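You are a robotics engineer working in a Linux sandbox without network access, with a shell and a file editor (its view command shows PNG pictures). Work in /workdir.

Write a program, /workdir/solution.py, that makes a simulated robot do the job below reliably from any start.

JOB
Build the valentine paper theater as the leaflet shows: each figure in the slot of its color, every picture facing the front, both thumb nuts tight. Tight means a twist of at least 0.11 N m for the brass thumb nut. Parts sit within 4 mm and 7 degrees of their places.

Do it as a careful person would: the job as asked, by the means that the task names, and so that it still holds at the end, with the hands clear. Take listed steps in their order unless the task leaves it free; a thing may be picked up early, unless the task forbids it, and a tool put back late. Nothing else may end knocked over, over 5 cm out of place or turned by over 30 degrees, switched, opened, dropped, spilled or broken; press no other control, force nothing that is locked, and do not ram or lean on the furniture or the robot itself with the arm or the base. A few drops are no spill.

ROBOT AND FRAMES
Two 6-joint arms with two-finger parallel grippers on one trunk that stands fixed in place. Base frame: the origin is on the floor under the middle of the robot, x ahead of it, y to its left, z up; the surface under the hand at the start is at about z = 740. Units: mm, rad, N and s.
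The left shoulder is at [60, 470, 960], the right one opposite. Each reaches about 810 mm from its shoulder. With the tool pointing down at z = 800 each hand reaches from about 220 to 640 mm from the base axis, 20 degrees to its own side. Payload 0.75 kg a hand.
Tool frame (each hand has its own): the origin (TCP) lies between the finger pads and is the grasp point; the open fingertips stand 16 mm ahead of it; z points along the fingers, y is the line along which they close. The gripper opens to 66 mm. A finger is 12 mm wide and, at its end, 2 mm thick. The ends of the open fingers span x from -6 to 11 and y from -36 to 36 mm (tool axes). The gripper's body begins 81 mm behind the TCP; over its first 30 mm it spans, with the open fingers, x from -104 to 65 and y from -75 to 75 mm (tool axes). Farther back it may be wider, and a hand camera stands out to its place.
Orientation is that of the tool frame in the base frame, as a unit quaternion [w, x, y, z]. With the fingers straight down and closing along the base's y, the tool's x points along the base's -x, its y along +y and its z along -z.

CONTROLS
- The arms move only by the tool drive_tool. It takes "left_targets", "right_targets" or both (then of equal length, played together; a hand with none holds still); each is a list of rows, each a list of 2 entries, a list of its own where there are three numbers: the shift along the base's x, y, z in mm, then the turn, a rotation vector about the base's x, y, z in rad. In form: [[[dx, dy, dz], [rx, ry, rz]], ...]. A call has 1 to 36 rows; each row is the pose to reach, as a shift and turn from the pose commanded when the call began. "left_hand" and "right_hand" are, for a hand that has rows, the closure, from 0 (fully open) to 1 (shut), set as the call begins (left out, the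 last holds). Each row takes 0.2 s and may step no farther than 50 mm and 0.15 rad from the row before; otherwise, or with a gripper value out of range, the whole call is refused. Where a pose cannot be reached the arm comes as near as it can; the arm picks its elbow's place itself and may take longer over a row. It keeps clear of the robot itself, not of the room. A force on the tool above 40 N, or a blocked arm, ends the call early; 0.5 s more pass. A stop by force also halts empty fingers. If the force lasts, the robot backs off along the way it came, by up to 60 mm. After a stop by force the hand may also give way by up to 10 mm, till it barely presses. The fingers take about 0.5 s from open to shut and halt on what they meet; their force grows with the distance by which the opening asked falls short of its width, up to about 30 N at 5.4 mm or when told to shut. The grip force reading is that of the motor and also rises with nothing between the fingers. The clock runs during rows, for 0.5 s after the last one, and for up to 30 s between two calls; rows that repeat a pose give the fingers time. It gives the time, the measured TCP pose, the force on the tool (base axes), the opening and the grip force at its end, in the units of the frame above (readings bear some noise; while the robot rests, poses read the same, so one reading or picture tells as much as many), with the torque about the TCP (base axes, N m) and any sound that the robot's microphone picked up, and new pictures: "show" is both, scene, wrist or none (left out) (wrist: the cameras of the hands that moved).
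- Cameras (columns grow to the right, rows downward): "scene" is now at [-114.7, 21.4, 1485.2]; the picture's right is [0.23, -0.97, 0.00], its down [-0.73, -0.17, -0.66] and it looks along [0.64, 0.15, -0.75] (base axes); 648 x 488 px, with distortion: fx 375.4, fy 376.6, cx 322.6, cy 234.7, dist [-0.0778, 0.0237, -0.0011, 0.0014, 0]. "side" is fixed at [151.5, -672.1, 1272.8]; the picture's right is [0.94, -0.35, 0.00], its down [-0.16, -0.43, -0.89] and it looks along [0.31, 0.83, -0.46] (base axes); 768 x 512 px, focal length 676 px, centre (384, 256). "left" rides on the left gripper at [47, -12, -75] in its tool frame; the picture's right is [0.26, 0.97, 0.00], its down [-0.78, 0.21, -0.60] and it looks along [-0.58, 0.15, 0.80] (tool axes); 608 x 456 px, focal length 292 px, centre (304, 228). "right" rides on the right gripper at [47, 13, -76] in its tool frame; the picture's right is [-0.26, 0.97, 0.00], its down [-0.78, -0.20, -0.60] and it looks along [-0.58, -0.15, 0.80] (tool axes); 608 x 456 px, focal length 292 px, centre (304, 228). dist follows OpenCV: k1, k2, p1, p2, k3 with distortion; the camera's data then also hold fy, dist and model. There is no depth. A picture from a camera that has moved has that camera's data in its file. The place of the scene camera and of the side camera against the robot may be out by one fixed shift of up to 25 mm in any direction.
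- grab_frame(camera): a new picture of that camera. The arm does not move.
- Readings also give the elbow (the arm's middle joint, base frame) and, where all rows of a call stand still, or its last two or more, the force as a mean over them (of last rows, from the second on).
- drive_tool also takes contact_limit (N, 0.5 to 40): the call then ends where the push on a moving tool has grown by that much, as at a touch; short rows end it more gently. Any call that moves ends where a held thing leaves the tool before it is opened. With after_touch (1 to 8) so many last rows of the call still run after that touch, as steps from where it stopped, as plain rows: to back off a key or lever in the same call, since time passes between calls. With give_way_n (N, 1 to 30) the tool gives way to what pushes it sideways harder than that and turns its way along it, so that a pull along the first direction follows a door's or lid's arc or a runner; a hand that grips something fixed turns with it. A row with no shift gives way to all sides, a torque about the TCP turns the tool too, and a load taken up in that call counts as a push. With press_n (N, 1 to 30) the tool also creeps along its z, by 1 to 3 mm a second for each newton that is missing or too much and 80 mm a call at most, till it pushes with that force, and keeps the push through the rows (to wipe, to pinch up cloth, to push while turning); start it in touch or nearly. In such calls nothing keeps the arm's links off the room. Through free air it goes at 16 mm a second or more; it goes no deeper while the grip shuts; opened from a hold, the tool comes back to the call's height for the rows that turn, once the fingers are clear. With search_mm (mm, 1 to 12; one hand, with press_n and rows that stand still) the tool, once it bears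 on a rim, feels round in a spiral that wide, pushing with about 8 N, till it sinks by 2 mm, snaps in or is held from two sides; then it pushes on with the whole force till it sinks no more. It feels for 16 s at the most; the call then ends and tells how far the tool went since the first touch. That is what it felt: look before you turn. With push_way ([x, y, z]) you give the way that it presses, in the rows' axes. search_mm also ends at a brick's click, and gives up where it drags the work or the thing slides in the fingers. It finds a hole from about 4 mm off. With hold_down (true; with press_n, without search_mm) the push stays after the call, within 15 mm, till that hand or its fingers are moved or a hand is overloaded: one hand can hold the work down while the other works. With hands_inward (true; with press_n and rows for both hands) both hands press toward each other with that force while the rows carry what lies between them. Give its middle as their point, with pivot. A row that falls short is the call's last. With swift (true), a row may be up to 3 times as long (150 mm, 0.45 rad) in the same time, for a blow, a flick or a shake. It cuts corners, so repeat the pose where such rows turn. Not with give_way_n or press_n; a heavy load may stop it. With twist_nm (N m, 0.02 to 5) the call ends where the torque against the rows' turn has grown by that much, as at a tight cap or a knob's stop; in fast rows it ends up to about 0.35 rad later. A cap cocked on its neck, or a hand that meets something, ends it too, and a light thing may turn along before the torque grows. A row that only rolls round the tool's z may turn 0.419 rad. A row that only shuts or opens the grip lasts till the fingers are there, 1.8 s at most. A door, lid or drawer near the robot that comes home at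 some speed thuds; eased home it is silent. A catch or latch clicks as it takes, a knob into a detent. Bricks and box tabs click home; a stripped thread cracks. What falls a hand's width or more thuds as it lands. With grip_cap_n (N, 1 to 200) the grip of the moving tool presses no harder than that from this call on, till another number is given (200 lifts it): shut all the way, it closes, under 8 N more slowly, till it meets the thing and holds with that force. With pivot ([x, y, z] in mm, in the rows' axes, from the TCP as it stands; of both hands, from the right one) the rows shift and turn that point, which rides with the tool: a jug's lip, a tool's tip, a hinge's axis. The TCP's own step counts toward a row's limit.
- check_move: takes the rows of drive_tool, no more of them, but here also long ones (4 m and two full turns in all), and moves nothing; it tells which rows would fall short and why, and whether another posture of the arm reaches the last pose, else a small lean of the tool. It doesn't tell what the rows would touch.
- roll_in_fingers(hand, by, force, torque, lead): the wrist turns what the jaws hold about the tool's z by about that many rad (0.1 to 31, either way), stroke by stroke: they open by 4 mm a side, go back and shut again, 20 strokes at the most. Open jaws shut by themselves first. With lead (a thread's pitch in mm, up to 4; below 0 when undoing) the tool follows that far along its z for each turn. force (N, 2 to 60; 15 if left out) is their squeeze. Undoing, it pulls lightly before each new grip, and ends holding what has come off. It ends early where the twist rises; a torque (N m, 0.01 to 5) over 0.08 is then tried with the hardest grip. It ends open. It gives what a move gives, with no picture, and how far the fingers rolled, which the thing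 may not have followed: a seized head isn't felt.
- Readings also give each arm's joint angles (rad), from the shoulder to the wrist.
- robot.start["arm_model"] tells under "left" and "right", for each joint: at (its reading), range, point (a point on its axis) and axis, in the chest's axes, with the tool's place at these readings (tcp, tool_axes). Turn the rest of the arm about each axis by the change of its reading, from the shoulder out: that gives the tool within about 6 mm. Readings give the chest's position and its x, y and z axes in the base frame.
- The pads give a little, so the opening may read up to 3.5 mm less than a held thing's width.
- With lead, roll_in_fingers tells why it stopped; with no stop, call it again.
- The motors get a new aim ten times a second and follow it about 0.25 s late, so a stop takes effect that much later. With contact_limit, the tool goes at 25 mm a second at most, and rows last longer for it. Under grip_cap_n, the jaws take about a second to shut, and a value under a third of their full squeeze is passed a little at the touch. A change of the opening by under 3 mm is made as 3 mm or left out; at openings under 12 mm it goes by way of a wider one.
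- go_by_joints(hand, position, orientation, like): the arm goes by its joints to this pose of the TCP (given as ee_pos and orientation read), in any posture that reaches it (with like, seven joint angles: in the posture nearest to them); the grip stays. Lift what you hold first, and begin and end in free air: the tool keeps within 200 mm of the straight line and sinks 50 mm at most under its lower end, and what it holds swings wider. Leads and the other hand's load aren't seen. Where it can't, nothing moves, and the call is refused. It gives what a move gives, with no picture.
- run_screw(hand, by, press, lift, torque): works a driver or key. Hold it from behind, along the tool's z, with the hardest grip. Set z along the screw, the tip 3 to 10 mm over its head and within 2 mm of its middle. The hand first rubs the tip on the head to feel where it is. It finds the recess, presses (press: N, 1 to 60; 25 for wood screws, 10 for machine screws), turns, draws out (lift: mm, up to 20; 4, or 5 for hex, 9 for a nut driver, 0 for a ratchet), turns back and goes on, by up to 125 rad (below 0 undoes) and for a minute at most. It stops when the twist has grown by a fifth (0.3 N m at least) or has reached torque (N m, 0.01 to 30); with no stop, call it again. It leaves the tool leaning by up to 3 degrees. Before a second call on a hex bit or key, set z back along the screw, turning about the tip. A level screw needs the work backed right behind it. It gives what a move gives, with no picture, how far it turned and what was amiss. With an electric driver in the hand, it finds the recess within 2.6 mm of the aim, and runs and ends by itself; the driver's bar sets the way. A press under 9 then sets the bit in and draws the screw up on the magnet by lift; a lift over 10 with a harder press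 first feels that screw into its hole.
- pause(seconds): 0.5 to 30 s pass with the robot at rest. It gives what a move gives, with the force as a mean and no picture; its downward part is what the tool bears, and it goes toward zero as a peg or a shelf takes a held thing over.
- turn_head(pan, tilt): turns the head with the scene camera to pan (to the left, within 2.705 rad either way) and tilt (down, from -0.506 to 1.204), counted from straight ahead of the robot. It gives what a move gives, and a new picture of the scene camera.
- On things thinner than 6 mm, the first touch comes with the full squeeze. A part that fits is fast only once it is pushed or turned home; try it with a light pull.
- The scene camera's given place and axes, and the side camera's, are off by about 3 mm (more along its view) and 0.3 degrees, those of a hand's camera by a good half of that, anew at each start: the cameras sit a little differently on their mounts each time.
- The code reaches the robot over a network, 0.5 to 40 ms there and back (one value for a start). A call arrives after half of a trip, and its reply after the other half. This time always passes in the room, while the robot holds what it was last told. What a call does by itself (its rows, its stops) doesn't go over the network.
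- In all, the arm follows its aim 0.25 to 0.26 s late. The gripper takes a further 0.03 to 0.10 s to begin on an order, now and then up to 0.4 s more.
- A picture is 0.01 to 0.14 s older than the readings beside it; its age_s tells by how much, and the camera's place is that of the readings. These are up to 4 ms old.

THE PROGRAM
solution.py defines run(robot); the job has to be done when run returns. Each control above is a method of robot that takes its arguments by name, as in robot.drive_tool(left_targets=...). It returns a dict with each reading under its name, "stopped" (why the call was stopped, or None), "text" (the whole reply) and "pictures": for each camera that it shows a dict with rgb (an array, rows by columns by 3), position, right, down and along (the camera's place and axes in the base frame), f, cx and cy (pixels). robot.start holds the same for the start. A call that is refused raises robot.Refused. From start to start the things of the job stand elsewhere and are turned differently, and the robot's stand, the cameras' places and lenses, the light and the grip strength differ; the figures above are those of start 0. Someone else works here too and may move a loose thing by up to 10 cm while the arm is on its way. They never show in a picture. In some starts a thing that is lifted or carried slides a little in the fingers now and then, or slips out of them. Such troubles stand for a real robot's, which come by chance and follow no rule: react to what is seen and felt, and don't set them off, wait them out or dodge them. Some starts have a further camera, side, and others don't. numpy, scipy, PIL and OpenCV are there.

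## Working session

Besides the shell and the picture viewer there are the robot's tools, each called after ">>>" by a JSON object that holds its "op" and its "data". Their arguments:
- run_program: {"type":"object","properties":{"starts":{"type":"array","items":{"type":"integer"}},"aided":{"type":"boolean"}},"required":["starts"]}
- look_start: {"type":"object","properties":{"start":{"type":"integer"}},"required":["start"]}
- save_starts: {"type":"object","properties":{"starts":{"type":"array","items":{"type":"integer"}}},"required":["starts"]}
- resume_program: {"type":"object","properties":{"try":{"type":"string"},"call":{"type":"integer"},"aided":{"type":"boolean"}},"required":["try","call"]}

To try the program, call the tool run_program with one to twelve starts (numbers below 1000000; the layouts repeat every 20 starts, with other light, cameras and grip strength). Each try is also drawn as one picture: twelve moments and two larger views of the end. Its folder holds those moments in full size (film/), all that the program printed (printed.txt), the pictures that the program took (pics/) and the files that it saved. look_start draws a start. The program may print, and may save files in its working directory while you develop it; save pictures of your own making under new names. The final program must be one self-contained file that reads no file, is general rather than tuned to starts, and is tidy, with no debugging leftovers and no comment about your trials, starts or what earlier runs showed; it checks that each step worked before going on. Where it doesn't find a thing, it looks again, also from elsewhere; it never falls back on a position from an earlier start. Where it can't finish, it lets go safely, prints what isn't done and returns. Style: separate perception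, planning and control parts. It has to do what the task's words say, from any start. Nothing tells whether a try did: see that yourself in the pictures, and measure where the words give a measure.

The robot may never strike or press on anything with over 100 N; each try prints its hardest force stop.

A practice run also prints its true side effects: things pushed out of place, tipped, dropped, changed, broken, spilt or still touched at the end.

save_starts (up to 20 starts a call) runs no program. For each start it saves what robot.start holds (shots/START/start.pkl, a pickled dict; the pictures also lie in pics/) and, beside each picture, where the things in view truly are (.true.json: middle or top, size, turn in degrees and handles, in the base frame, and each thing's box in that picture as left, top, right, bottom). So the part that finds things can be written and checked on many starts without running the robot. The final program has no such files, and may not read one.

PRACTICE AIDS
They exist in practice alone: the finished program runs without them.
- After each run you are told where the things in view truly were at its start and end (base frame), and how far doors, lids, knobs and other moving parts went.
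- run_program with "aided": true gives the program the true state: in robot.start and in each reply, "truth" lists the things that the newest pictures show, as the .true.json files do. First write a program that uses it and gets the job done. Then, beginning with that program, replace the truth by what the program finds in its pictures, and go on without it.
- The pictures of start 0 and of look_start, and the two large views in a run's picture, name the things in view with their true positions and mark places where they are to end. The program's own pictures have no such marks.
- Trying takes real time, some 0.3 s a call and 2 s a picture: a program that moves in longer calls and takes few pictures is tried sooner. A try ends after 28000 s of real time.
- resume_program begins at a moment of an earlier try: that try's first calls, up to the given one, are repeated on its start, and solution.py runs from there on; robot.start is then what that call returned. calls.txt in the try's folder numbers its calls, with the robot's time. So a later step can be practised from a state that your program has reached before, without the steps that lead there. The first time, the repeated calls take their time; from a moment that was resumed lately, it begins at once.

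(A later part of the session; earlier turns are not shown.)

>>> {"op": "run_program", "data": {"starts": [18,1], "aided": true}}

```text
start 18: the program ran to its end; ended at 1719 s after 1119 calls; force stops 0; side effects: th bush is still touched; picture: runs/022_start18/film.png
truly, at the start (base frame, mm): grooved side wall middle [485.0, 121.0, 826.0], turned -90.0 degrees; grooved side wall middle [485.0, -175.0, 826.0], turned 90.0 degrees; blue sky flat middle [540.0, -299.0, 810.0], turned -90.0 degrees; green garden flat middle [442.0, 245.0, 810.0], turned -90.0 degrees; pink hearts flat middle [440.0, -299.0, 810.0], turned -90.0 degrees; red curtain flat middle [540.0, 245.0, 810.0], turned -90.0 degrees; bear figure middle [340.0, -337.0, 790.0], turned -90.0 degrees; puppy figure middle [340.0, 282.0, 792.0], turned -90.0 degrees; lamb figure middle [305.0, 208.0, 786.0], turned -90.0 degrees; mail box figure middle [305.0, -262.0, 781.0], turned -90.0 degrees; yellow flower bush middle [340.0, -182.0, 768.0], turned -90.0 degrees; theater roof middle [310.0, -27.0, 766.0], turned -90.0 degrees; heart crest middle [340.0, 128.0, 783.0], turned -90.0 degrees; brass thumb nut middle [297.0, 117.0, 754.0], turned -108.0 degrees; brass thumb nut middle [277.0, -194.0, 754.0], turned 28.0 degrees; blue project board middle [410.0, -27.0, 752.0], turned -90.0 degrees
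truly, at the end (base frame, mm): grooved side wall middle [461.0, 40.0, 826.0], turned -99.0 degrees; grooved side wall middle [439.0, -99.0, 826.0], turned 80.0 degrees; blue sky flat middle [486.0, -35.0, 823.0], turned -99.0 degrees; green garden flat middle [462.0, -31.0, 823.0], turned -99.0 degrees; pink hearts flat middle [438.0, -27.0, 823.0], turned -99.0 degrees; red curtain flat middle [414.0, -24.0, 823.0], turned -99.0 degrees; bear figure middle [453.0, -10.0, 792.0], turned -99.0 degrees; puppy figure middle [447.0, -50.0, 794.0], turned -99.0 degrees; lamb figure middle [473.0, -35.0, 788.0], turned -99.0 degrees; mail box figure middle [433.0, 17.0, 783.0], turned -100.0 degrees; yellow flower bush middle [398.0, -51.0, 780.0], turned -98.0 degrees; theater roof middle [450.0, -29.0, 893.0], turned -99.0 degrees; heart crest middle [341.0, 128.0, 783.0], turned -90.0 degrees; brass thumb nut middle [461.0, 43.0, 897.0], turned -161.0 degrees; brass thumb nut middle [438.0, -102.0, 897.0], turned -44.0 degrees; blue project board middle [410.0, -27.0, 752.0], turned -90.0 degrees
Traceback (most recent call last):
  File "solution.py", line 1964, in run
    try: globals().get('experiment', plain_run)(REC)
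         ~~~~~~~~~~~~~~~~~~~~~~~~~~~~~~~~~~~~~~^^^^^
  File "solution.py", line 1923, in run
    crew.do(job)
    ~~~~~~~^^^^^
  File "solution.py", line 1911, in do
    handling.insert()
    ~~~~~~~~~~~~~~~^^
  File "solution.py", line 1700, in insert
    raise Trouble("the %s does not go in" % self.part.name)
<run_path>.Trouble: the bush does not go in

start 1: the program ran to its end; ended at 696 s after 439 calls; force stops 1, the hardest at 40 N; side effects: th wall0 is still touched; picture: runs/022_start1/film.png
truly, at the start (base frame, mm): grooved side wall middle [535.0, 171.0, 826.0], turned -90.0 degrees; grooved side wall middle [535.0, -125.0, 826.0], turned 90.0 degrees; blue sky flat middle [590.0, -249.0, 810.0], turned -90.0 degrees; green garden flat middle [492.0, 295.0, 810.0], turned -90.0 degrees; pink hearts flat middle [490.0, -249.0, 810.0], turned -90.0 degrees; red curtain flat middle [590.0, 295.0, 810.0], turned -90.0 degrees; bear figure middle [390.0, -287.0, 790.0], turned -90.0 degrees; puppy figure middle [390.0, 332.0, 792.0], turned -90.0 degrees; lamb figure middle [355.0, 258.0, 786.0], turned -90.0 degrees; mail box figure middle [355.0, -212.0, 781.0], turned -90.0 degrees; yellow flower bush middle [390.0, -132.0, 768.0], turned -90.0 degrees; theater roof middle [331.0, 32.0, 764.0], turned 130.0 degrees; heart crest middle [390.0, 178.0, 783.0], turned -90.0 degrees; brass thumb nut middle [320.0, 198.0, 754.0], turned 146.0 degrees; brass thumb nut middle [330.0, -112.0, 754.0], turned -90.0 degrees; blue project board middle [460.0, 23.0, 752.0], turned -90.0 degrees
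truly, at the end (base frame, mm): grooved side wall middle [460.0, 48.0, 827.0], turned -89.0 degrees; grooved side wall middle [462.0, -94.0, 827.0], turned 91.0 degrees; blue sky flat middle [497.0, -22.0, 825.0], turned -89.0 degrees; green garden flat middle [473.0, -23.0, 825.0], turned -89.0 degrees; pink hearts flat middle [449.0, -23.0, 825.0], turned -89.0 degrees; red curtain flat middle [425.0, -24.0, 825.0], turned -89.0 degrees; bear figure middle [460.0, -1.0, 792.0], turned -89.0 degrees; puppy figure middle [461.0, -41.0, 794.0], turned -89.0 degrees; lamb figure middle [485.0, -22.0, 788.0], turned -88.0 degrees; mail box figure middle [436.0, 22.0, 783.0], turned -89.0 degrees; yellow flower bush middle [390.0, -132.0, 768.0], turned -90.0 degrees; theater roof middle [352.0, 21.0, 766.0], turned 90.0 degrees; heart crest middle [390.0, 178.0, 783.0], turned -90.0 degrees; brass thumb nut middle [320.0, 198.0, 754.0], turned 146.0 degrees; brass thumb nut middle [330.0, -112.0, 754.0], turned -90.0 degrees; theater stage middle [457.0, -21.0, 756.0], turned -89.0 degrees
Traceback (most recent call last):
  File "solution.py", line 1964, in run
    try: globals().get('experiment', plain_run)(REC)
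         ~~~~~~~~~~~~~~~~~~~~~~~~~~~~~~~~~~~~~~^^^^^
  File "solution.py", line 1923, in run
    crew.do(job)
    ~~~~~~~^^^^^
  File "solution.py", line 1909, in do
    handling.take()
    ~~~~~~~~~~~~~^^
  File "solution.py", line 1605, in take
    hand.glide(part.pose @ local @ pose(-EZ * distance), pace=8, free=distance > 0)
    ~~~~~~~~~~^^^^^^^^^^^^^^^^^^^^^^^^^^^^^^^^^^^^^^^^^^^^^^^^^^^^^^^^^^^^^^^^^^^^^
  File "solution.py", line 1518, in glide
    self.follow(path, free)
    ~~~~~~~~~~~^^^^^^^^^^^^
  File "solution.py", line 1499, in follow
    self.send(commands)
    ~~~~~~~~~^^^^^^^^^^
  File "solution.py", line 1490, in send
    raise Trouble("the %s arm stopped: %s" % (self.name, reply["stopped"] or "out of reach"))
<run_path>.Trouble: the left arm stopped: stopped in row 5 (left hand): the force on the tool passed its limit at 40 N (the readings are from after the stop); the commanded pose is now the measured one
```

```bash
cd /workdir; grep -v "lower\|regrip\|stroke" runs/022_start18/out.txt | cut -c1-210 | head -135
```

```text
0 board 0.7 [-420.1   43.3   -0.1    0.     0.    -0. ]
6 calibrate 0.78 [  4.65   5.33  -4.52 -52.12  -1.59  22.53]
8 calibrate 0.76 [  4.44   4.74  -6.51 -51.88   0.85  22.23]
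10 calibrate 0.77 [ 11.22   6.78  -7.68 -55.73   3.72  30.8 ]
13 calibrate 0.8 [ 14.89   9.73  -9.37 -85.86   0.32  38.76]
15 calibrate 0.81 [ 15.7    8.17  -3.34 -87.5   -4.94  41.95]
17 calibrate 0.77 [ 19.73   5.25  -3.1  -89.02  -0.02  44.1 ]
19    candidate roof 0.84 1.62 [-100.     0.2  755.3   -0.1   -1.6    0. ]
19    candidate roof 0.6 1.05 [-99.9 -26.  755.1  -0.2  -1.9   0.2]
19    candidate roof 0.6 1.02 [-100.    25.6  755.1   -0.3   -1.5   -0. ]
19    candidate left nut 0.97 1.62 [-132.9 -167.   748.     0.     0.     0. ]
19    candidate left nut 0.96 1.41 [-113.   144.2  748.     0.     0.     0. ]
19    candidate left nut 0.44 0.44 [-214. -280.  740.    0.    0.    0.]
19    candidate right nut 0.96 1.42 [-113.   144.2  748.     0.     0.     0. ]
19    candidate right nut 0.44 0.44 [-214. -280.  740.    0.    0.    0.]
19    candidate right nut 0.42 1.04 [-133.  -166.7  748.     0.     0.     0. ]
19 JOB mail box right 0.0 tilt 30.0 sweep 0.0 drop 0 skew 0
23   approach mail box [88.    0.71] 0.64
25   approach mail box [103.     0.62] 0.61
29   closed 1.8 [-1.8 -0.9 -0.4  0.1 -0.2  0. ] [-1.4 -0.1 -0.3]
33   lookout [-250.67   26.     63.94]
36   measure [-2.7  2.2 21.5  0.4  0.4  0.2] grip [ 1.4 -0.   0.7 -0.4 -0.4 -0.1] F [ 0.4 -0.3  2. ] [62.    0.77] [85.    0.58] 0.8 0.73
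39   measure [-3.1 -0.6 11.9 -0.2  0.5  0.3] grip [ 1.4 -0.1  0.7 -0.5 -0.5 -0.1] F [-1.4 -3.   0.7] [62.    0.69] [88.    0.52] 0.78 0.79
40     peck [-0. -0.] [1.72 2.51 0.23] [-7.5 -7.1  1.1]
43   measure [ 2.9  2.4 10.  -0.1 -0.3  0.2] grip [ 1.3 -0.1  0.9 -0.7 -0.1 -0.2] F [1.7 1.2 4.7] [58.    0.76] [70.    0.48] 0.79 0.76
44     peck [-0. -0.] [ 0.78 -0.16 -0.92] [0.5 1.1 1.8]
50   measure [ 0.4 -0.2  0.2  0.2 -0.  -0.1] grip [ 1.1 -0.1  0.7 -0.7 -0.2 -0.2] F [-1.9 -2.4  6.3] [36.    0.71] [64.   0.5] 0.8 0.74
55   left [ 0.1 -0.  -0.  -0.1 -0.2 -0.2] [67.    0.69] [93.    0.71] stage [ 41.5  -0.5 764.   -0.   -0.   -0. ]
55 JOB lamb left 0.12 tilt 38.0 sweep 0.0 drop 0 skew 0
62   approach lamb [109.     0.62] 0.68
64   approach lamb [135.     0.56] 0.64
67   closed 1.8 [ 0.4  0.4  0.1  0.1  0.1 -0.7] [-1.9  1.2  2.9]
72   lookout [-212.25  -21.61   53.71]
75   measure [-1.9 -1.1 20.9  0.1  0.1 -0.3] grip [-1.2 -0.1  0.5 -0.3 -0.1  0.2] F [ 0.8 -0.3  1.3] [94.    0.63] [125.     0.64] 0.77 0.73
78   measure [-0.2  1.1 14.1  0.2  0.3  0.1] grip [-1.4 -0.1  0.6 -0.3 -0.   0.1] F [-0.9 -0.6  2.7] [92.    0.53] [124.     0.65] 0.75 0.69
79     peck [-0. -0.] [ 0.53  0.2  -1.22] [ 1.  -0.7  3.1]
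85   measure [ 0.4 -0.7 -0.  -0.2  0.3  0.1] grip [-1.4 -0.1  0.8 -0.1  0.1  0.1] F [-3.5  2.5  7.9] [67.    0.55] [85.    0.64] 0.75 0.71
90   left [-0.  -0.3 -0.   0.2  0.1 -0.1] [113.     0.54] [116.     0.71] stage [ 41.7  -0.5 764.   -0.   -0.   -0.2]
90 JOB bear right 0.35 tilt 30.0 sweep 0.0 drop 0 skew 0
97   approach bear [115.     0.59] 0.65
99   approach bear [137.     0.57] 0.65
101   closed 1.8 [-0.1 -0.8  0.1  0.2  0.1 -0. ] [ 1.9 -2.2  6.4]
106   lookout [-213.64   77.42  126.34]
109   measure [-0.7  0.2 20.1  0.3 -0.3  0.1] grip [ 0.4  0.1 -0.1  0.2 -0.6 -0.2] F [ 0.2 -0.5  1.3] [73.    0.66] [118.     0.58] 0.76 0.69
112   measure [ 1.2  1.8 16.9  0.4 -0.3 -0.1] grip [ 0.5  0.1  0.1  0.2 -0.6 -0.1] F [-4.6 -5.5  1.3] [66.    0.66] [120.    0.6] 0.77 0.71
113     peck [-0. -0.] [-0.2  -0.26 -3.94] [0.6 1.2 2.2]
117   measure [-0.2 -0.5  0.1 -0.1 -0.1 -0. ] grip [ 0.4  0.1  0.1  0.1 -0.2 -0.2] F [0.4 1.5 3.8] [56.    0.71] [105.     0.58] 0.77 0.68
122   left [-0.  -0.1  0.1  0.   0.2  0.3] [97.    0.65] [123.     0.67] stage [ 40.8  -1.6 764.   -0.   -0.   -0.2]
122 JOB puppy left 0.42 tilt 38.0 sweep 0.0 drop 0 skew 0
129   approach puppy [140.     0.78] 0.73
131   approach puppy [150.    0.7] 0.7
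133   closed 1.8 [ 0.3  0.2  0.2 -0.2 -0.1 -0.2] [1.2 1.  3.6]
138   lookout [-250.89  -25.42   63.29]
141   measure [-1.5 -0.8 19.7 -0.  -0.   0.1] grip [-0.8 -0.1  0.1 -0.2 -0.2 -0.1] F [ 0.9 -0.5  2.8] [96.    0.65] [150.     0.69] 0.72 0.72
144   measure [ 0.5 -2.  15.9  0.1 -0.1 -0.2] grip [-1.2 -0.   0.6 -0.2  0.4 -0.1] F [-4.3  3.6  1.9] [96.    0.66] [131.     0.76] 0.71 0.74
145     peck [-0. -0.] [ 0.43  0.48 -4.97] [ 2.8 -3.4  1.7]
149   measure [-0.3  0.7 -0.1  0.5 -0.1  0.2] grip [-1.4 -0.   0.7 -0.2  0.9 -0.1] F [0.9 0.2 4.1] [67.    0.58] [132.     0.69] 0.73 0.65
154   left [-0.3  0.   0.  -0.   0.2  0.5] [110.     0.63] [117.     0.72] stage [ 41.   -1.3 764.   -0.   -0.   -0.1]
154 JOB left wall left 0.0 tilt 25.0 sweep 0.0 drop 0 skew 0
160   approach left wall [232.     0.53] 0.69
162   approach left wall [300.     0.47] 0.62
164   closed 11.0 [-0.4 -0.1  0.  -0.1 -0.   0. ] [-5.9  5.6  0.4]
168   lookout [-115.58 -245.62  149.71]
171   measure [ 0.1  0.3 22.3  0.2 -0.  -0.1] grip [-0.3  0.1 -0.1  0.2 -0.2 -0. ] F [-1.1 -1.2  1.4] [451.     0.78] [247.     0.53] 0.72 0.73
174   measure [-0.4  0.4 15.6  0.1  0.  -0.1] grip [-0.2  0.  -0.2  0.1 -0.3 -0. ] F [ 0.3 -1.1  1.8] [436.     0.75] [243.     0.52] 0.71 0.71
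175     peck [-0. -0.] [ 0.23  0.69 -3.19] [-1.6  1.2  1.3]
179   measure [ 0.2  0.1  0.2  0.  -0.1 -0.1] grip [-0.2  0.  -0.4  0.1 -0.4 -0. ] F [ 1.8 -4.   4.6] [410.     0.76] [276.     0.55] 0.72 0.7
184   left [ 0.  -0.  -0.  -0.  -0.1 -0.1] [456.     0.79] [221.     0.51] stage [ 40.8  -1.6 764.   -0.   -0.   -0.2]
184 JOB right wall right 0.0 tilt 25.0 sweep 0.0 drop 0 skew 0
191   approach right wall [238.     0.55] 0.62
193   approach right wall [267.    0.5] 0.65
197   closed 11.0 [ 0.5  0.4  0.4  0.1 -0.4 -0.1] [1.3 0.6 4.7]
202   lookout [-114.91  245.39  150.59]
205   measure [ 0.1  0.7 22.9  0.2  0.7 -0. ] grip [-0.1  0.  -0.7  0.1 -0.4 -0.1] F [-0.3 -0.8  2.2] [431.    0.8] [246.     0.51] 0.78 0.68
208   measure [-0.   1.1 16.3  0.  -0.3 -0.1] grip [-0.1 -0.  -0.7  0.  -0.3 -0.1] F [-6.  -6.1 -0.7] [424.     0.81] [269.     0.51] 0.78 0.67
209     peck [-0. -0.] [-1.78  0.19 -0.96] [-0.7 -0.6  4.4]
212   measure [-2.  -0.3 11.5 -0.   0.7  0. ] grip [-0.1  0.  -1.2  0.1 -0.4 -0.1] F [0.2 0.9 6.3] [412.    0.8] [265.     0.51] 0.78 0.63
213     peck [-0. -0.] [ 0.59 -0.48 -1.48] [-1.  -1.3  2.9]
218   measure [ 0.8 -0.3  0.2  0.2  0.1  0.3] grip [-0.1  0.  -1.4  0.2 -0.4 -0. ] F [2.4 0.  4. ] [398.    0.8] [255.     0.48] 0.76 0.66
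223   left [ 0.3  0.1 -0.   0.   0.   0.1] [443.     0.82] [222.    0.5] stage [ 40.9  -0.4 764.   -0.   -0.   -0.1]
223 JOB blue flat right 0.14 tilt 38.0 sweep 0.0 drop 0 skew 0
229   approach blue flat [217.     0.82] 0.75
231   approach blue flat [225.     0.69] 0.69
233   closed 1.8 [-0.4 -0.1  0.2  0.  -0.1  0.2] [-3.5 -0.9  3.2]
237   lookout [-134.55  165.41   54.19]
240   measure [ -0.5  -0.3 131.5  -0.4  -0.    0.1] grip [ 0.6  0.  -0.3  0.1 -0.1 -0. ] F [9.7 5.7 1.6] [214.     0.76] [167.     0.55] 0.76 0.64
243   measure [ -1.5  -0.5 123.4  -0.4   0.3  -0. ] grip [ 0.6  0.  -0.4  0.1  0.  -0. ] F [6.5 4.6 0.4] [221.     0.75] [168.     0.57] 0.74 0.62
244     peck [-0. -0.] [-0.65  1.39 -4.23] [-0.6 -0.1  1.8]
254   measure [ 0.8  1.7 -0.2  0.3  0.   0. ] grip [ 0.9  0.1  0.1  0.1 -0.2 -0.1] F [ 0.7 -0.3  5.9] [57.    0.75] [132.     0.39] 0.69 0.57
259   left [ 0.3 -0.  -0.  -0.   0.  -0. ] [57.    0.73] [213.     0.49] stage [ 41.1  -0.4 764.   -0.   -0.   -0.2]
259 JOB green flat left 1.04 tilt 38.0 sweep 0.0 drop 5 skew 0
266   approach green flat [186.     0.86] 0.68
268   approach green flat [188.     0.83] 0.67
270   closed 1.8 [-0.5  0.1 -0.3  0.3  0.2 -0. ] [-1.1  1.   4.8]
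275   lookout [-107.6  -127.06   91.53]
278   measure [ -1.3  -1.5 135.2  -0.4  -0.1  -0.4] grip [ 0.6 -0.  -0.2 -0.  -0.   0. ] F [ 8.4 -6.7  2.1] [142.     0.81] [132.     0.58] 0.71 0.65
281   measure [ -1.8  -0.5 121.7   0.    0.2  -0.5] grip [ 0.9 -0.1 -0.3 -0.   0.   0. ] F [-2.9  2.3 -0.6] [158.     0.69] [144.     0.59] 0.69 0.64
282     peck [-0. -0.] [ 0.43  0.62 -3.19] [-1.1  0.4  1.9]
291   measure [-0.6  0.6  4.  -0.1  0.3 -0.1] grip [ 1.  -0.1 -0.5 -0.   0.2 -0. ] F [-0.3 -0.1  3.2] [61.    0.75] [92.    0.46] 0.68 0.68
296   left [ 0.2 -0.   0.  -0.   0.1 -0. ] [101.     0.73] [155.     0.56] stage [ 40.9  -0.3 764.   -0.   -0.   -0.1]
296 JOB pink flat right 0.47 tilt 30.0 sweep 0.0 drop 5 skew 0
302   approach pink flat [209.     0.77] 0.73
304   approach pink flat [220.     0.62] 0.68
306   closed 1.8 [0.1 0.5 0.3 0.1 0.1 0.1] [ 1.8 -1.8  4.7]
311   lookout [-134.41  165.43   54.49]
314   measure [ -1.4   0.2 130.   -0.2   0.3   0.3] grip [ 0.5  0.  -0.3  0.1 -0.   0. ] F [8.3 5.5 1.8] [206.     0.52] [123.     0.59] 0.72 0.59
317   measure [ -1.2   0.1 123.2  -0.2   0.2   0. ] grip [ 0.3  0.  -0.2  0.1  0.1 -0. ] F [11.1  7.9  2.5] [209.     0.49] [130.     0.59] 0.71 0.56
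318     peck [-0. -0.] [-0.49  0.83 -4.8 ] [2.8 1.7 2.9]
327   measure [ 1.   0.8  3.7  0.4 -0.4  0.2] grip [ 0.5  0.   0.2 -0.1  0.4 -0.1] F [0.9 1.2 2.2] [96.    0.49] [86.    0.63] 0.69 0.61
332   left [ 0.2 -0.  -0.   0.   0.1 -0. ] [88.    0.65] [175.     0.77] stage [ 41.   -0.2 764.   -0.   -0.   -0.1]
332 JOB red flat left 0.58 tilt 30.0 sweep 0.0 drop 5 skew 0
338   approach red flat [178.     0.78] 0.78
340   approach red flat [176.     0.77] 0.76
342   closed 2.0 [ 0.6 -0.6 -0.1  0.1  0.   0.2] [3.1 0.7 5.8]
347   lookout [-116.63 -142.77   45.98]
350   measure [ -1.7   0.4 129.7   0.4   0.3  -0.5] grip [-0.7 -0.1  0.2 -0.3 -0.1  0.1] F [ 7.7 -6.6  1.1] [186.     0.84] [117.     0.68] 0.68 0.65
353   measure [ -1.3   0.  123.9   0.1   0.1  -0.3] grip [-0.7 -0.1 -0.  -0.3 -0.2  0.1] F [ 8.6 -6.8  0.5] [180.     0.84] [122.     0.68] 0.65 0.67
354     peck [-0. -0.] [ 0.05  0.03 -4.17] [ 1.  -1.7  2.3]
363   measure [-0.2  0.2  1.2 -0.   0.   0.2] grip [-0.9 -0.1  0.3 -0.3  0.   0.1] F [-0.2 -0.6  2.1] [98.    0.74] [121.     0.53] 0.65 0.59
368   left [-0.   0.1 -0.1 -0.1 -0.   0. ] [117.     0.77] [177.     0.75] stage [ 40.9  -0.3 764.   -0.   -0.   -0. ]
368 JOB roof right 0.01 tilt 20.0 sweep 0.0 drop 0 skew 0
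372   approach roof [305.     0.78] 0.69
374   approach roof [288.     0.75] 0.65
376   closed 14.8 [-1.2  0.6 -0.1 -0.2 -0.3 -0.1] [-2.  -3.2  1.5]
381   lookout [-172.69  124.95   54.48]
384   measure [-0.5  1.7 29.1  0.3  0.2 -0.1] grip [-0.1 -0.   0.2  0.   0.   0.2] F [0.4 0.3 2.1] [159.    0.7] [240.    0.7] 0.71 0.72
387   measure [-0.9  0.4 20.2  0.   0.2  0.1] grip [-0.1 -0.1  0.1  0.   0.   0.1] F [2.  2.6 2.4] [182.     0.74] [240.     0.71] 0.71 0.75
388     peck [-0. -0.] [-0.57 -0.14 -2.45] [1.3 0.9 3. ]
393   measure [ 0.6  0.2 -0.  -0.1  0.   0.1] grip [-0.1 -0.   0.1  0.2  0.1  0.1] F [2.8 2.5 2.9] [224.     0.68] [222.     0.64] 0.72 0.73
398   left [ 1.1  0.6 -0.1  0.  -0.2 -0. ] [259.     0.77] [250.     0.78] stage [ 41.   -0.1 764.   -0.   -0.   -0.1]
398 JOB left nut left 1.75 tilt 16.0 sweep 36.0 drop 0 skew 0
403    WIDE left nut 0.54 0.69 [-0.6  0.4  1.  -0.   0.4 -1. ]
403   approach left nut [51.    0.76] 0.68
405   approach left nut [63.    0.67] 0.64
410   closed 23.8 [ 0.9  1.6  1.4 -0.  -0.   0.6] [-2.   1.9  2.5]
```

```bash
cd /workdir; sed -n '/JOB left nut/,$p' runs/022_start18/out.txt | grep -v lower > tmp/x; head -24 tmp/x | cut -c1-190; echo ...; grep -B8 -A22 "JOB right nut" tmp/x | cut -c1-190; echo ...;  grep -B8 -A24 "JOB bush" tmp/x | cut -c1-190
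```

```text
398 JOB left nut left 1.75 tilt 16.0 sweep 36.0 drop 0 skew 0
403    WIDE left nut 0.54 0.69 [-0.6  0.4  1.  -0.   0.4 -1. ]
403   approach left nut [51.    0.76] 0.68
405   approach left nut [63.    0.67] 0.64
410   closed 23.8 [ 0.9  1.6  1.4 -0.  -0.   0.6] [-2.   1.9  2.5]
415   lookout [  30.26 -299.25   75.04]
418   measure [-0.4 -0.4 19.6  0.   0.4 -0.1] grip [-1.2  0.1 -1.1  0.2  0.3 -0.1] F [-0.4 -0.1  2.4] [13.    0.17] [54.    0.64] 0.78 0.68
421   measure [-1.2 -1.1 15.1  0.   0.1 -0.2] grip [-1.2  0.1 -1.   0.3  0.4 -0.1] F [ 8.1 -8.6  0.1] [11.    0.48] [55.    0.66] 0.78 0.67
422     peck [-0. -0.] [-1.39 -2.08  0.37] [-2.1  0.2  6.5]
425   measure [-0.4 -3.7  9.8 -1.  -0.6 -0.3] grip [-1.5  0.2 -0.5  0.3  0.2 -0.1] F [ 0.5 -3.1  9.5] [18.    0.19] [57.    0.63] 0.76 0.63
426     peck [-0. -0.] [ 0.1   1.96 -4.42] [ 0.7 -0.9  1.7]
428   measure [-0.2  1.4  6.1 -0.   0.1 -0.1] grip [-1.4  0.2 -0.6  0.4  0.2 -0.1] F [ 0.7 -0.9  1.7] [17.    0.32] [56.    0.62] 0.76 0.69
431     stroke 0.1 [0.07 0.06] off [0.5 0.3 1. ] 23.8 [-7.2  7.4 -1.8]
435     regrip 0.74 nut 5.86 [66.    0.64] stage [ 41.4  -0.2 764.   -0.   -0.   -0.3] [-0.02 -0.11  0.86]
440     stroke 0.3 [0.12 0.04 0.04 0.07] off [0.4 0.3 0.4] 22.4 [-5.9  5.  -0.1]
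444     regrip 0.75 nut 5.68 [65.    0.66] stage [ 41.2  -0.1 764.   -0.   -0.   -0.2] [-0.19 -0.98  0.42]
449     stroke 0.5 [0.11 0.1  0.07 0.06] off [0.4 0.8 0.4] 23.6 [-6.8  6.6  0.7]
453     regrip 0.75 nut 5.48 [65.    0.67] stage [ 40.9   0.2 764.   -0.   -0.   -0.7] [ 0.17 -0.03 -0.35]
458     stroke 0.7 [0.1  0.09 0.05 0.07] off [0.6 0.3 0.9] 22.2 [-8.6  7.2  0.1]
462     regrip 0.74 nut 5.21 [65.    0.67] stage [ 40.9  -0.2 764.   -0.   -0.   -0.7] [ 0.28 -0.22  0.07]
467     stroke 0.9 [0.07 0.08 0.07 0.08] off [0.5 0.6 0.6] 23.8 [-9.1  6.7 -0.3]
471     regrip 0.75 nut 4.95 [64.    0.67] stage [ 40.9  -0.2 764.   -0.   -0.   -0.6] [ 0.69 -0.87  0.37]
477     stroke 1.1 [0.15 0.07 0.07 0.07 0.07] off [0.4 0.4 0.7] 22.4 [-7.8  6.8  0.7]
483     regrip 0.73 nut 4.76 [66.    0.66] stage [ 40.9  -0.2 764.   -0.   -0.   -0.6] [ 0.8  -1.18  1.13]
...
719     regrip 0.75 nut -0.14 [64.    0.68] stage [ 42.1  -1.1 764.   -0.   -0.   -0.9] [-0.04  0.59 -0.98]
727     stroke 6.5 [0.11 0.17 0.25 0.26 0.18 0.13 0.39] off [0.4 1.2 1.3] 22.2 [-2.1  2.4 -0.8]
731     regrip 0.74 nut -0.22 [65.    0.69] stage [ 42.   -1.2 764.   -0.   -0.   -1.4] [ 0.23 -0.32 -0.55]
735     stroke 6.61 [-0.    0.45  0.49] off [0.1 1.2 0.8] 22.4 [ 6.2 -6.5  0.1]
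739     regrip 0.75 nut -0.18 [64.    0.68] stage [ 41.9  -1.1 764.   -0.   -0.   -1.5] [ 0.25 -0.45  0.35]
745     stroke 6.76 [0.21 0.19 0.03 0.44 0.51] off [1.  0.8 0.7] 22.6 [-2.9  0.2  4.2]
749    WIDE stage 0.1 0.7 [-9.1 -0.5  0.  -0.   0.  -7.2]
750   left [-0.1  0.   0.1  0.   0.   0. ] [0. 0.] [64.    0.49] stage [ 33.3  -2.2 764.   -0.   -0.   -8.7]
750 JOB right nut right 0.87 tilt 0.0 sweep 72.0 drop 0 skew 0
754   approach right nut [64.    0.72] 0.67
756    WIDE right nut 0.63 0.75 [ 0.4 -0.2 -0.8 -1.2 -1.1 -0.2]
756   approach right nut [47.    0.83] 0.71
759   closed 22.4 [-0.5 -0.5  0.3  0.3 -0.1  0.1] [1.6 0.5 6.6]
764   lookout None
766   measure [-0.4  0.  21.1 -0.1  0.1  0. ] grip [ 0.2 -0.1 -0.3 -0.1  0.1 -0. ] F [0.5 1.5 1.4] [0. 0.] [49.    0.67] 0.74 0.72
769   measure [ 0.3  0.5 14.9  0.2 -0.2  0. ] grip [ 0.2 -0.2 -0.3 -0.2  0.1 -0. ] F [1.6 0.3 2.6] [0. 0.] [50.    0.64] 0.73 0.72
770     peck [-0. -0.] [ 0.04 -0.3  -4.57] [ 0.  -0.4  2.3]
772   measure [ 0.4 -0.4  5.4 -0.2 -0.1  0.1] grip [ 0.3 -0.2 -0.5 -0.3  0.  -0. ] F [ 0.  -0.4  2.3] [0. 0.] [53.    0.64] 0.72 0.67
776     stroke 0.2 [0.09 0.08 0.09 0.08] off [0.8 0.3 1.3] 22.4 [ 4.1  4.3 -3.3]
781     regrip 0.67 nut 4.89 [63.    0.46] stage [ 33.1  -3.  764.   -0.   -0.   -8.9] [-0.6   0.35 -0.46]
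790     stroke 0.6 [0.1  0.09 0.11 0.04 0.06 0.06 0.06 0.04] off [1.1 0.4 1.1] 22.2 [ 7.2  6.4 -0.9]
795     regrip 0.64 nut 4.64 [64.    0.44] stage [ 33.4  -2.6 764.   -0.   -0.   -8.9] [ 0.68 -0.74  0.7 ]
804     stroke 1.0 [0.1  0.09 0.08 0.1  0.08 0.03 0.07 0.05] off [0.6 0.8 0.6] 22.2 [ 4.3  3.6 -0.8]
809     regrip 0.66 nut 4.35 [64.    0.45] stage [ 33.2  -2.9 764.   -0.   -0.   -8.9] [0.95 0.64 0.14]
818     stroke 1.4 [0.05 0.09 0.09 0.06 0.08 0.09 0.11 0.08] off [1.6 0.6 0.2] 22.2 [ 4.8  3.5 -1.9]
824     regrip 0.66 nut 4.13 [64.    0.45] stage [ 33.5  -2.8 764.   -0.   -0.   -8.9] [-0.58 -1.27 -0.45]
833     stroke 1.8 [0.11 0.13 0.12 0.08 0.08 0.05 0.04 0.08] off [1.2 0.9 0.3] 22.0 [2.9 4.3 0.4]
838     regrip 0.67 nut 3.67 [64.    0.48] stage [ 33.3  -2.9 764.   -0.   -0.   -8.9] [ 0.39 -0.4   0.71]
847     stroke 2.2 [0.12 0.09 0.08 0.05 0.06 0.08 0.08 0.1 ] off [0.7 0.7 1.2] 22.2 [6.8 5.4 0.4]
851     regrip 0.66 nut 3.12 [63.    0.47] stage [ 33.5  -2.9 764.   -0.   -0.   -8.9] [0.07 0.71 0.76]
860     stroke 2.6 [0.07 0.07 0.06 0.09 0.05 0.05 0.08 0.04] off [1.3 0.6 0.6] 22.2 [8.  7.6 0.8]
...
971     stroke 5.8 [0.11 0.08 0.09 0.13 0.07 0.11 0.06 0.07] off [1.6 0.5 1.1] 22.2 [3.1 3.1 0.2]
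975     regrip 0.67 nut -0.01 [64.    0.48] stage [ 33.4  -3.2 764.   -0.   -0.   -9. ] [-0.3   0.54  0.89]
984     stroke 6.2 [0.03 0.04 0.09 0.05 0.06 0.06 0.09 0.12] off [1.7 1.1 0.9] 22.2 [8.4 8.5 0.8]
989     regrip 0.67 nut -0.24 [63.    0.49] stage [ 33.6  -2.9 764.   -0.   -0.   -8.9] [ 0.34  0.06 -0.08]
996     stroke 6.46 [0.11 0.11 0.12 0.11 0.3  0.45] off [0.8 0.2 0.3] 22.4 [3.3 1.6 8.2]
1000     regrip 0.68 nut -0.3 [64.    0.49] stage [ 33.7  -2.8 764.   -0.   -0.   -9.3] [-0.69 -0.92  0.2 ]
1003     stroke 6.53 [0.53 0.5 ] off [1.8 1.  0.4] 22.8 [ 0.2 -0.3 11.7]
1008   left [ 0.2  0.1 -0.5  0.   0.   0. ] [0. 0.] [62.    0.65] stage [ 33.   -1.5 764.    0.   -0.  -10.1]
1008 JOB bush right 1.51 tilt 55.0 sweep 0.0 drop 0 skew 0
1012   approach bush [87.    0.66] 0.71
1014   approach bush [87.    0.66] 0.69
1016   closed 56.4 [ 0.1  0.6  0.1 -0.1  0.  -0. ] [-2.1 -0.8  3.5]
1020   lookout None
1022   measure [-1.6 -0.1 22.9 -0.2 -1.8  0.1] grip [ 0.8  0.1 -1.1  0.1 -2.1 -0. ] F [-1.5 -5.8  3.5] [0. 0.] [87.   0.5] 0.72 0.65
1025   measure [-0.4  0.2 15.2 -0.  -0.6  0.1] grip [ 1.1  0.  -1.5  0.1 -2.5  0. ] F [-2.7 -6.3  2.5] [0. 0.] [83.    0.45] 0.74 0.6
1026     peck [-0. -0.] [1.61 1.74 0.96] [-3.6 -5.4  6.4]
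1029   measure [ 2.1  2.1 10.8  0.2 -0.9 -0.1] grip [ 1.2  0.1 -1.6  0.2 -2.9 -0.1] F [-4.6 -6.8  9.3] [0. 0.] [88.   0.4] 0.74 0.56
1030     peck [-0. -0.] [0.78 1.19 0.93] [-3.3 -6.3  5.5]
1031     peck [-0.   -0.15] [ 0.43 -0.24  0.86] [-3.  -6.3  6.6]
1033   measure [-0.8 -0.1 11.   0.4  2.7 -0. ] grip [ 0.7  0.  -1.7  0.2  0.2 -0. ] F [-3.  -6.3  6.6] [0. 0.] [85.    0.55] 0.74 0.59
1034     peck [ 0.15 -0.15] [0.32 0.07 0.6 ] [-2.3 -7.3  6.3]
1036     peck [ 0.15 -0.3 ] [0.05 0.08 0.69] [-1.7 -4.5  5.1]
1038   measure [-0.6 -0.3 10.7  0.3  0.2  0.1] grip [ 0.6  0.  -1.7  0.2  0.7 -0. ] F [-1.7 -4.5  5.1] [0. 0.] [87.    0.56] 0.73 0.6
1039     peck [ 0.3  -0.45] [ 0.04 -1.24  0.57] [-3.3 -7.2  7.1]
1040     peck [ 0.3  -0.15] [ 0.29 -0.64  0.63] [-3.3 -7.9  5.9]
1043   measure [ 0.2  0.4 10.6  0.2  0.6  0.4] grip [ 0.3  0.  -1.6  0.2  1.9 -0. ] F [-3.3 -8.2  8.2] [0. 0.] [85.    0.53] 0.72 0.57
1044     peck [ 0.6  -0.45] [ 0.53 -0.46  0.64] [-2.8 -6.   6.9]
1045     peck [-0.6   0.75] [-0.14  0.42  0.67] [-2.5 -5.9  6.6]
1047   measure [-0.4  0.1 10.6  0.  -0.4 -0.1] grip [ 0.3 -0.  -1.7  0.3  1.9 -0. ] F [-2.5 -5.9  6.6] [0. 0.] [84.    0.56] 0.74 0.59
1048     peck [-0.6   1.05] [-0.51  0.65  0.27] [-3.5 -6.1  5.9]
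1050     peck [ 0.9  -0.45] [0.77 0.49 0.33] [-2.7 -4.4  5.5]
1052   measure [ 0.5  0.7 10.7  0.5  0.3  0.2] grip [ 0.1 -0.  -1.7  0.3  2.7  0. ] F [-2.7 -4.4  5.5] [0. 0.] [90.    0.48] 0.74 0.57
1053     peck [ 1.05 -0.6 ] [-0.18 -1.1   0.56] [-3.9 -6.7  6.5]
```

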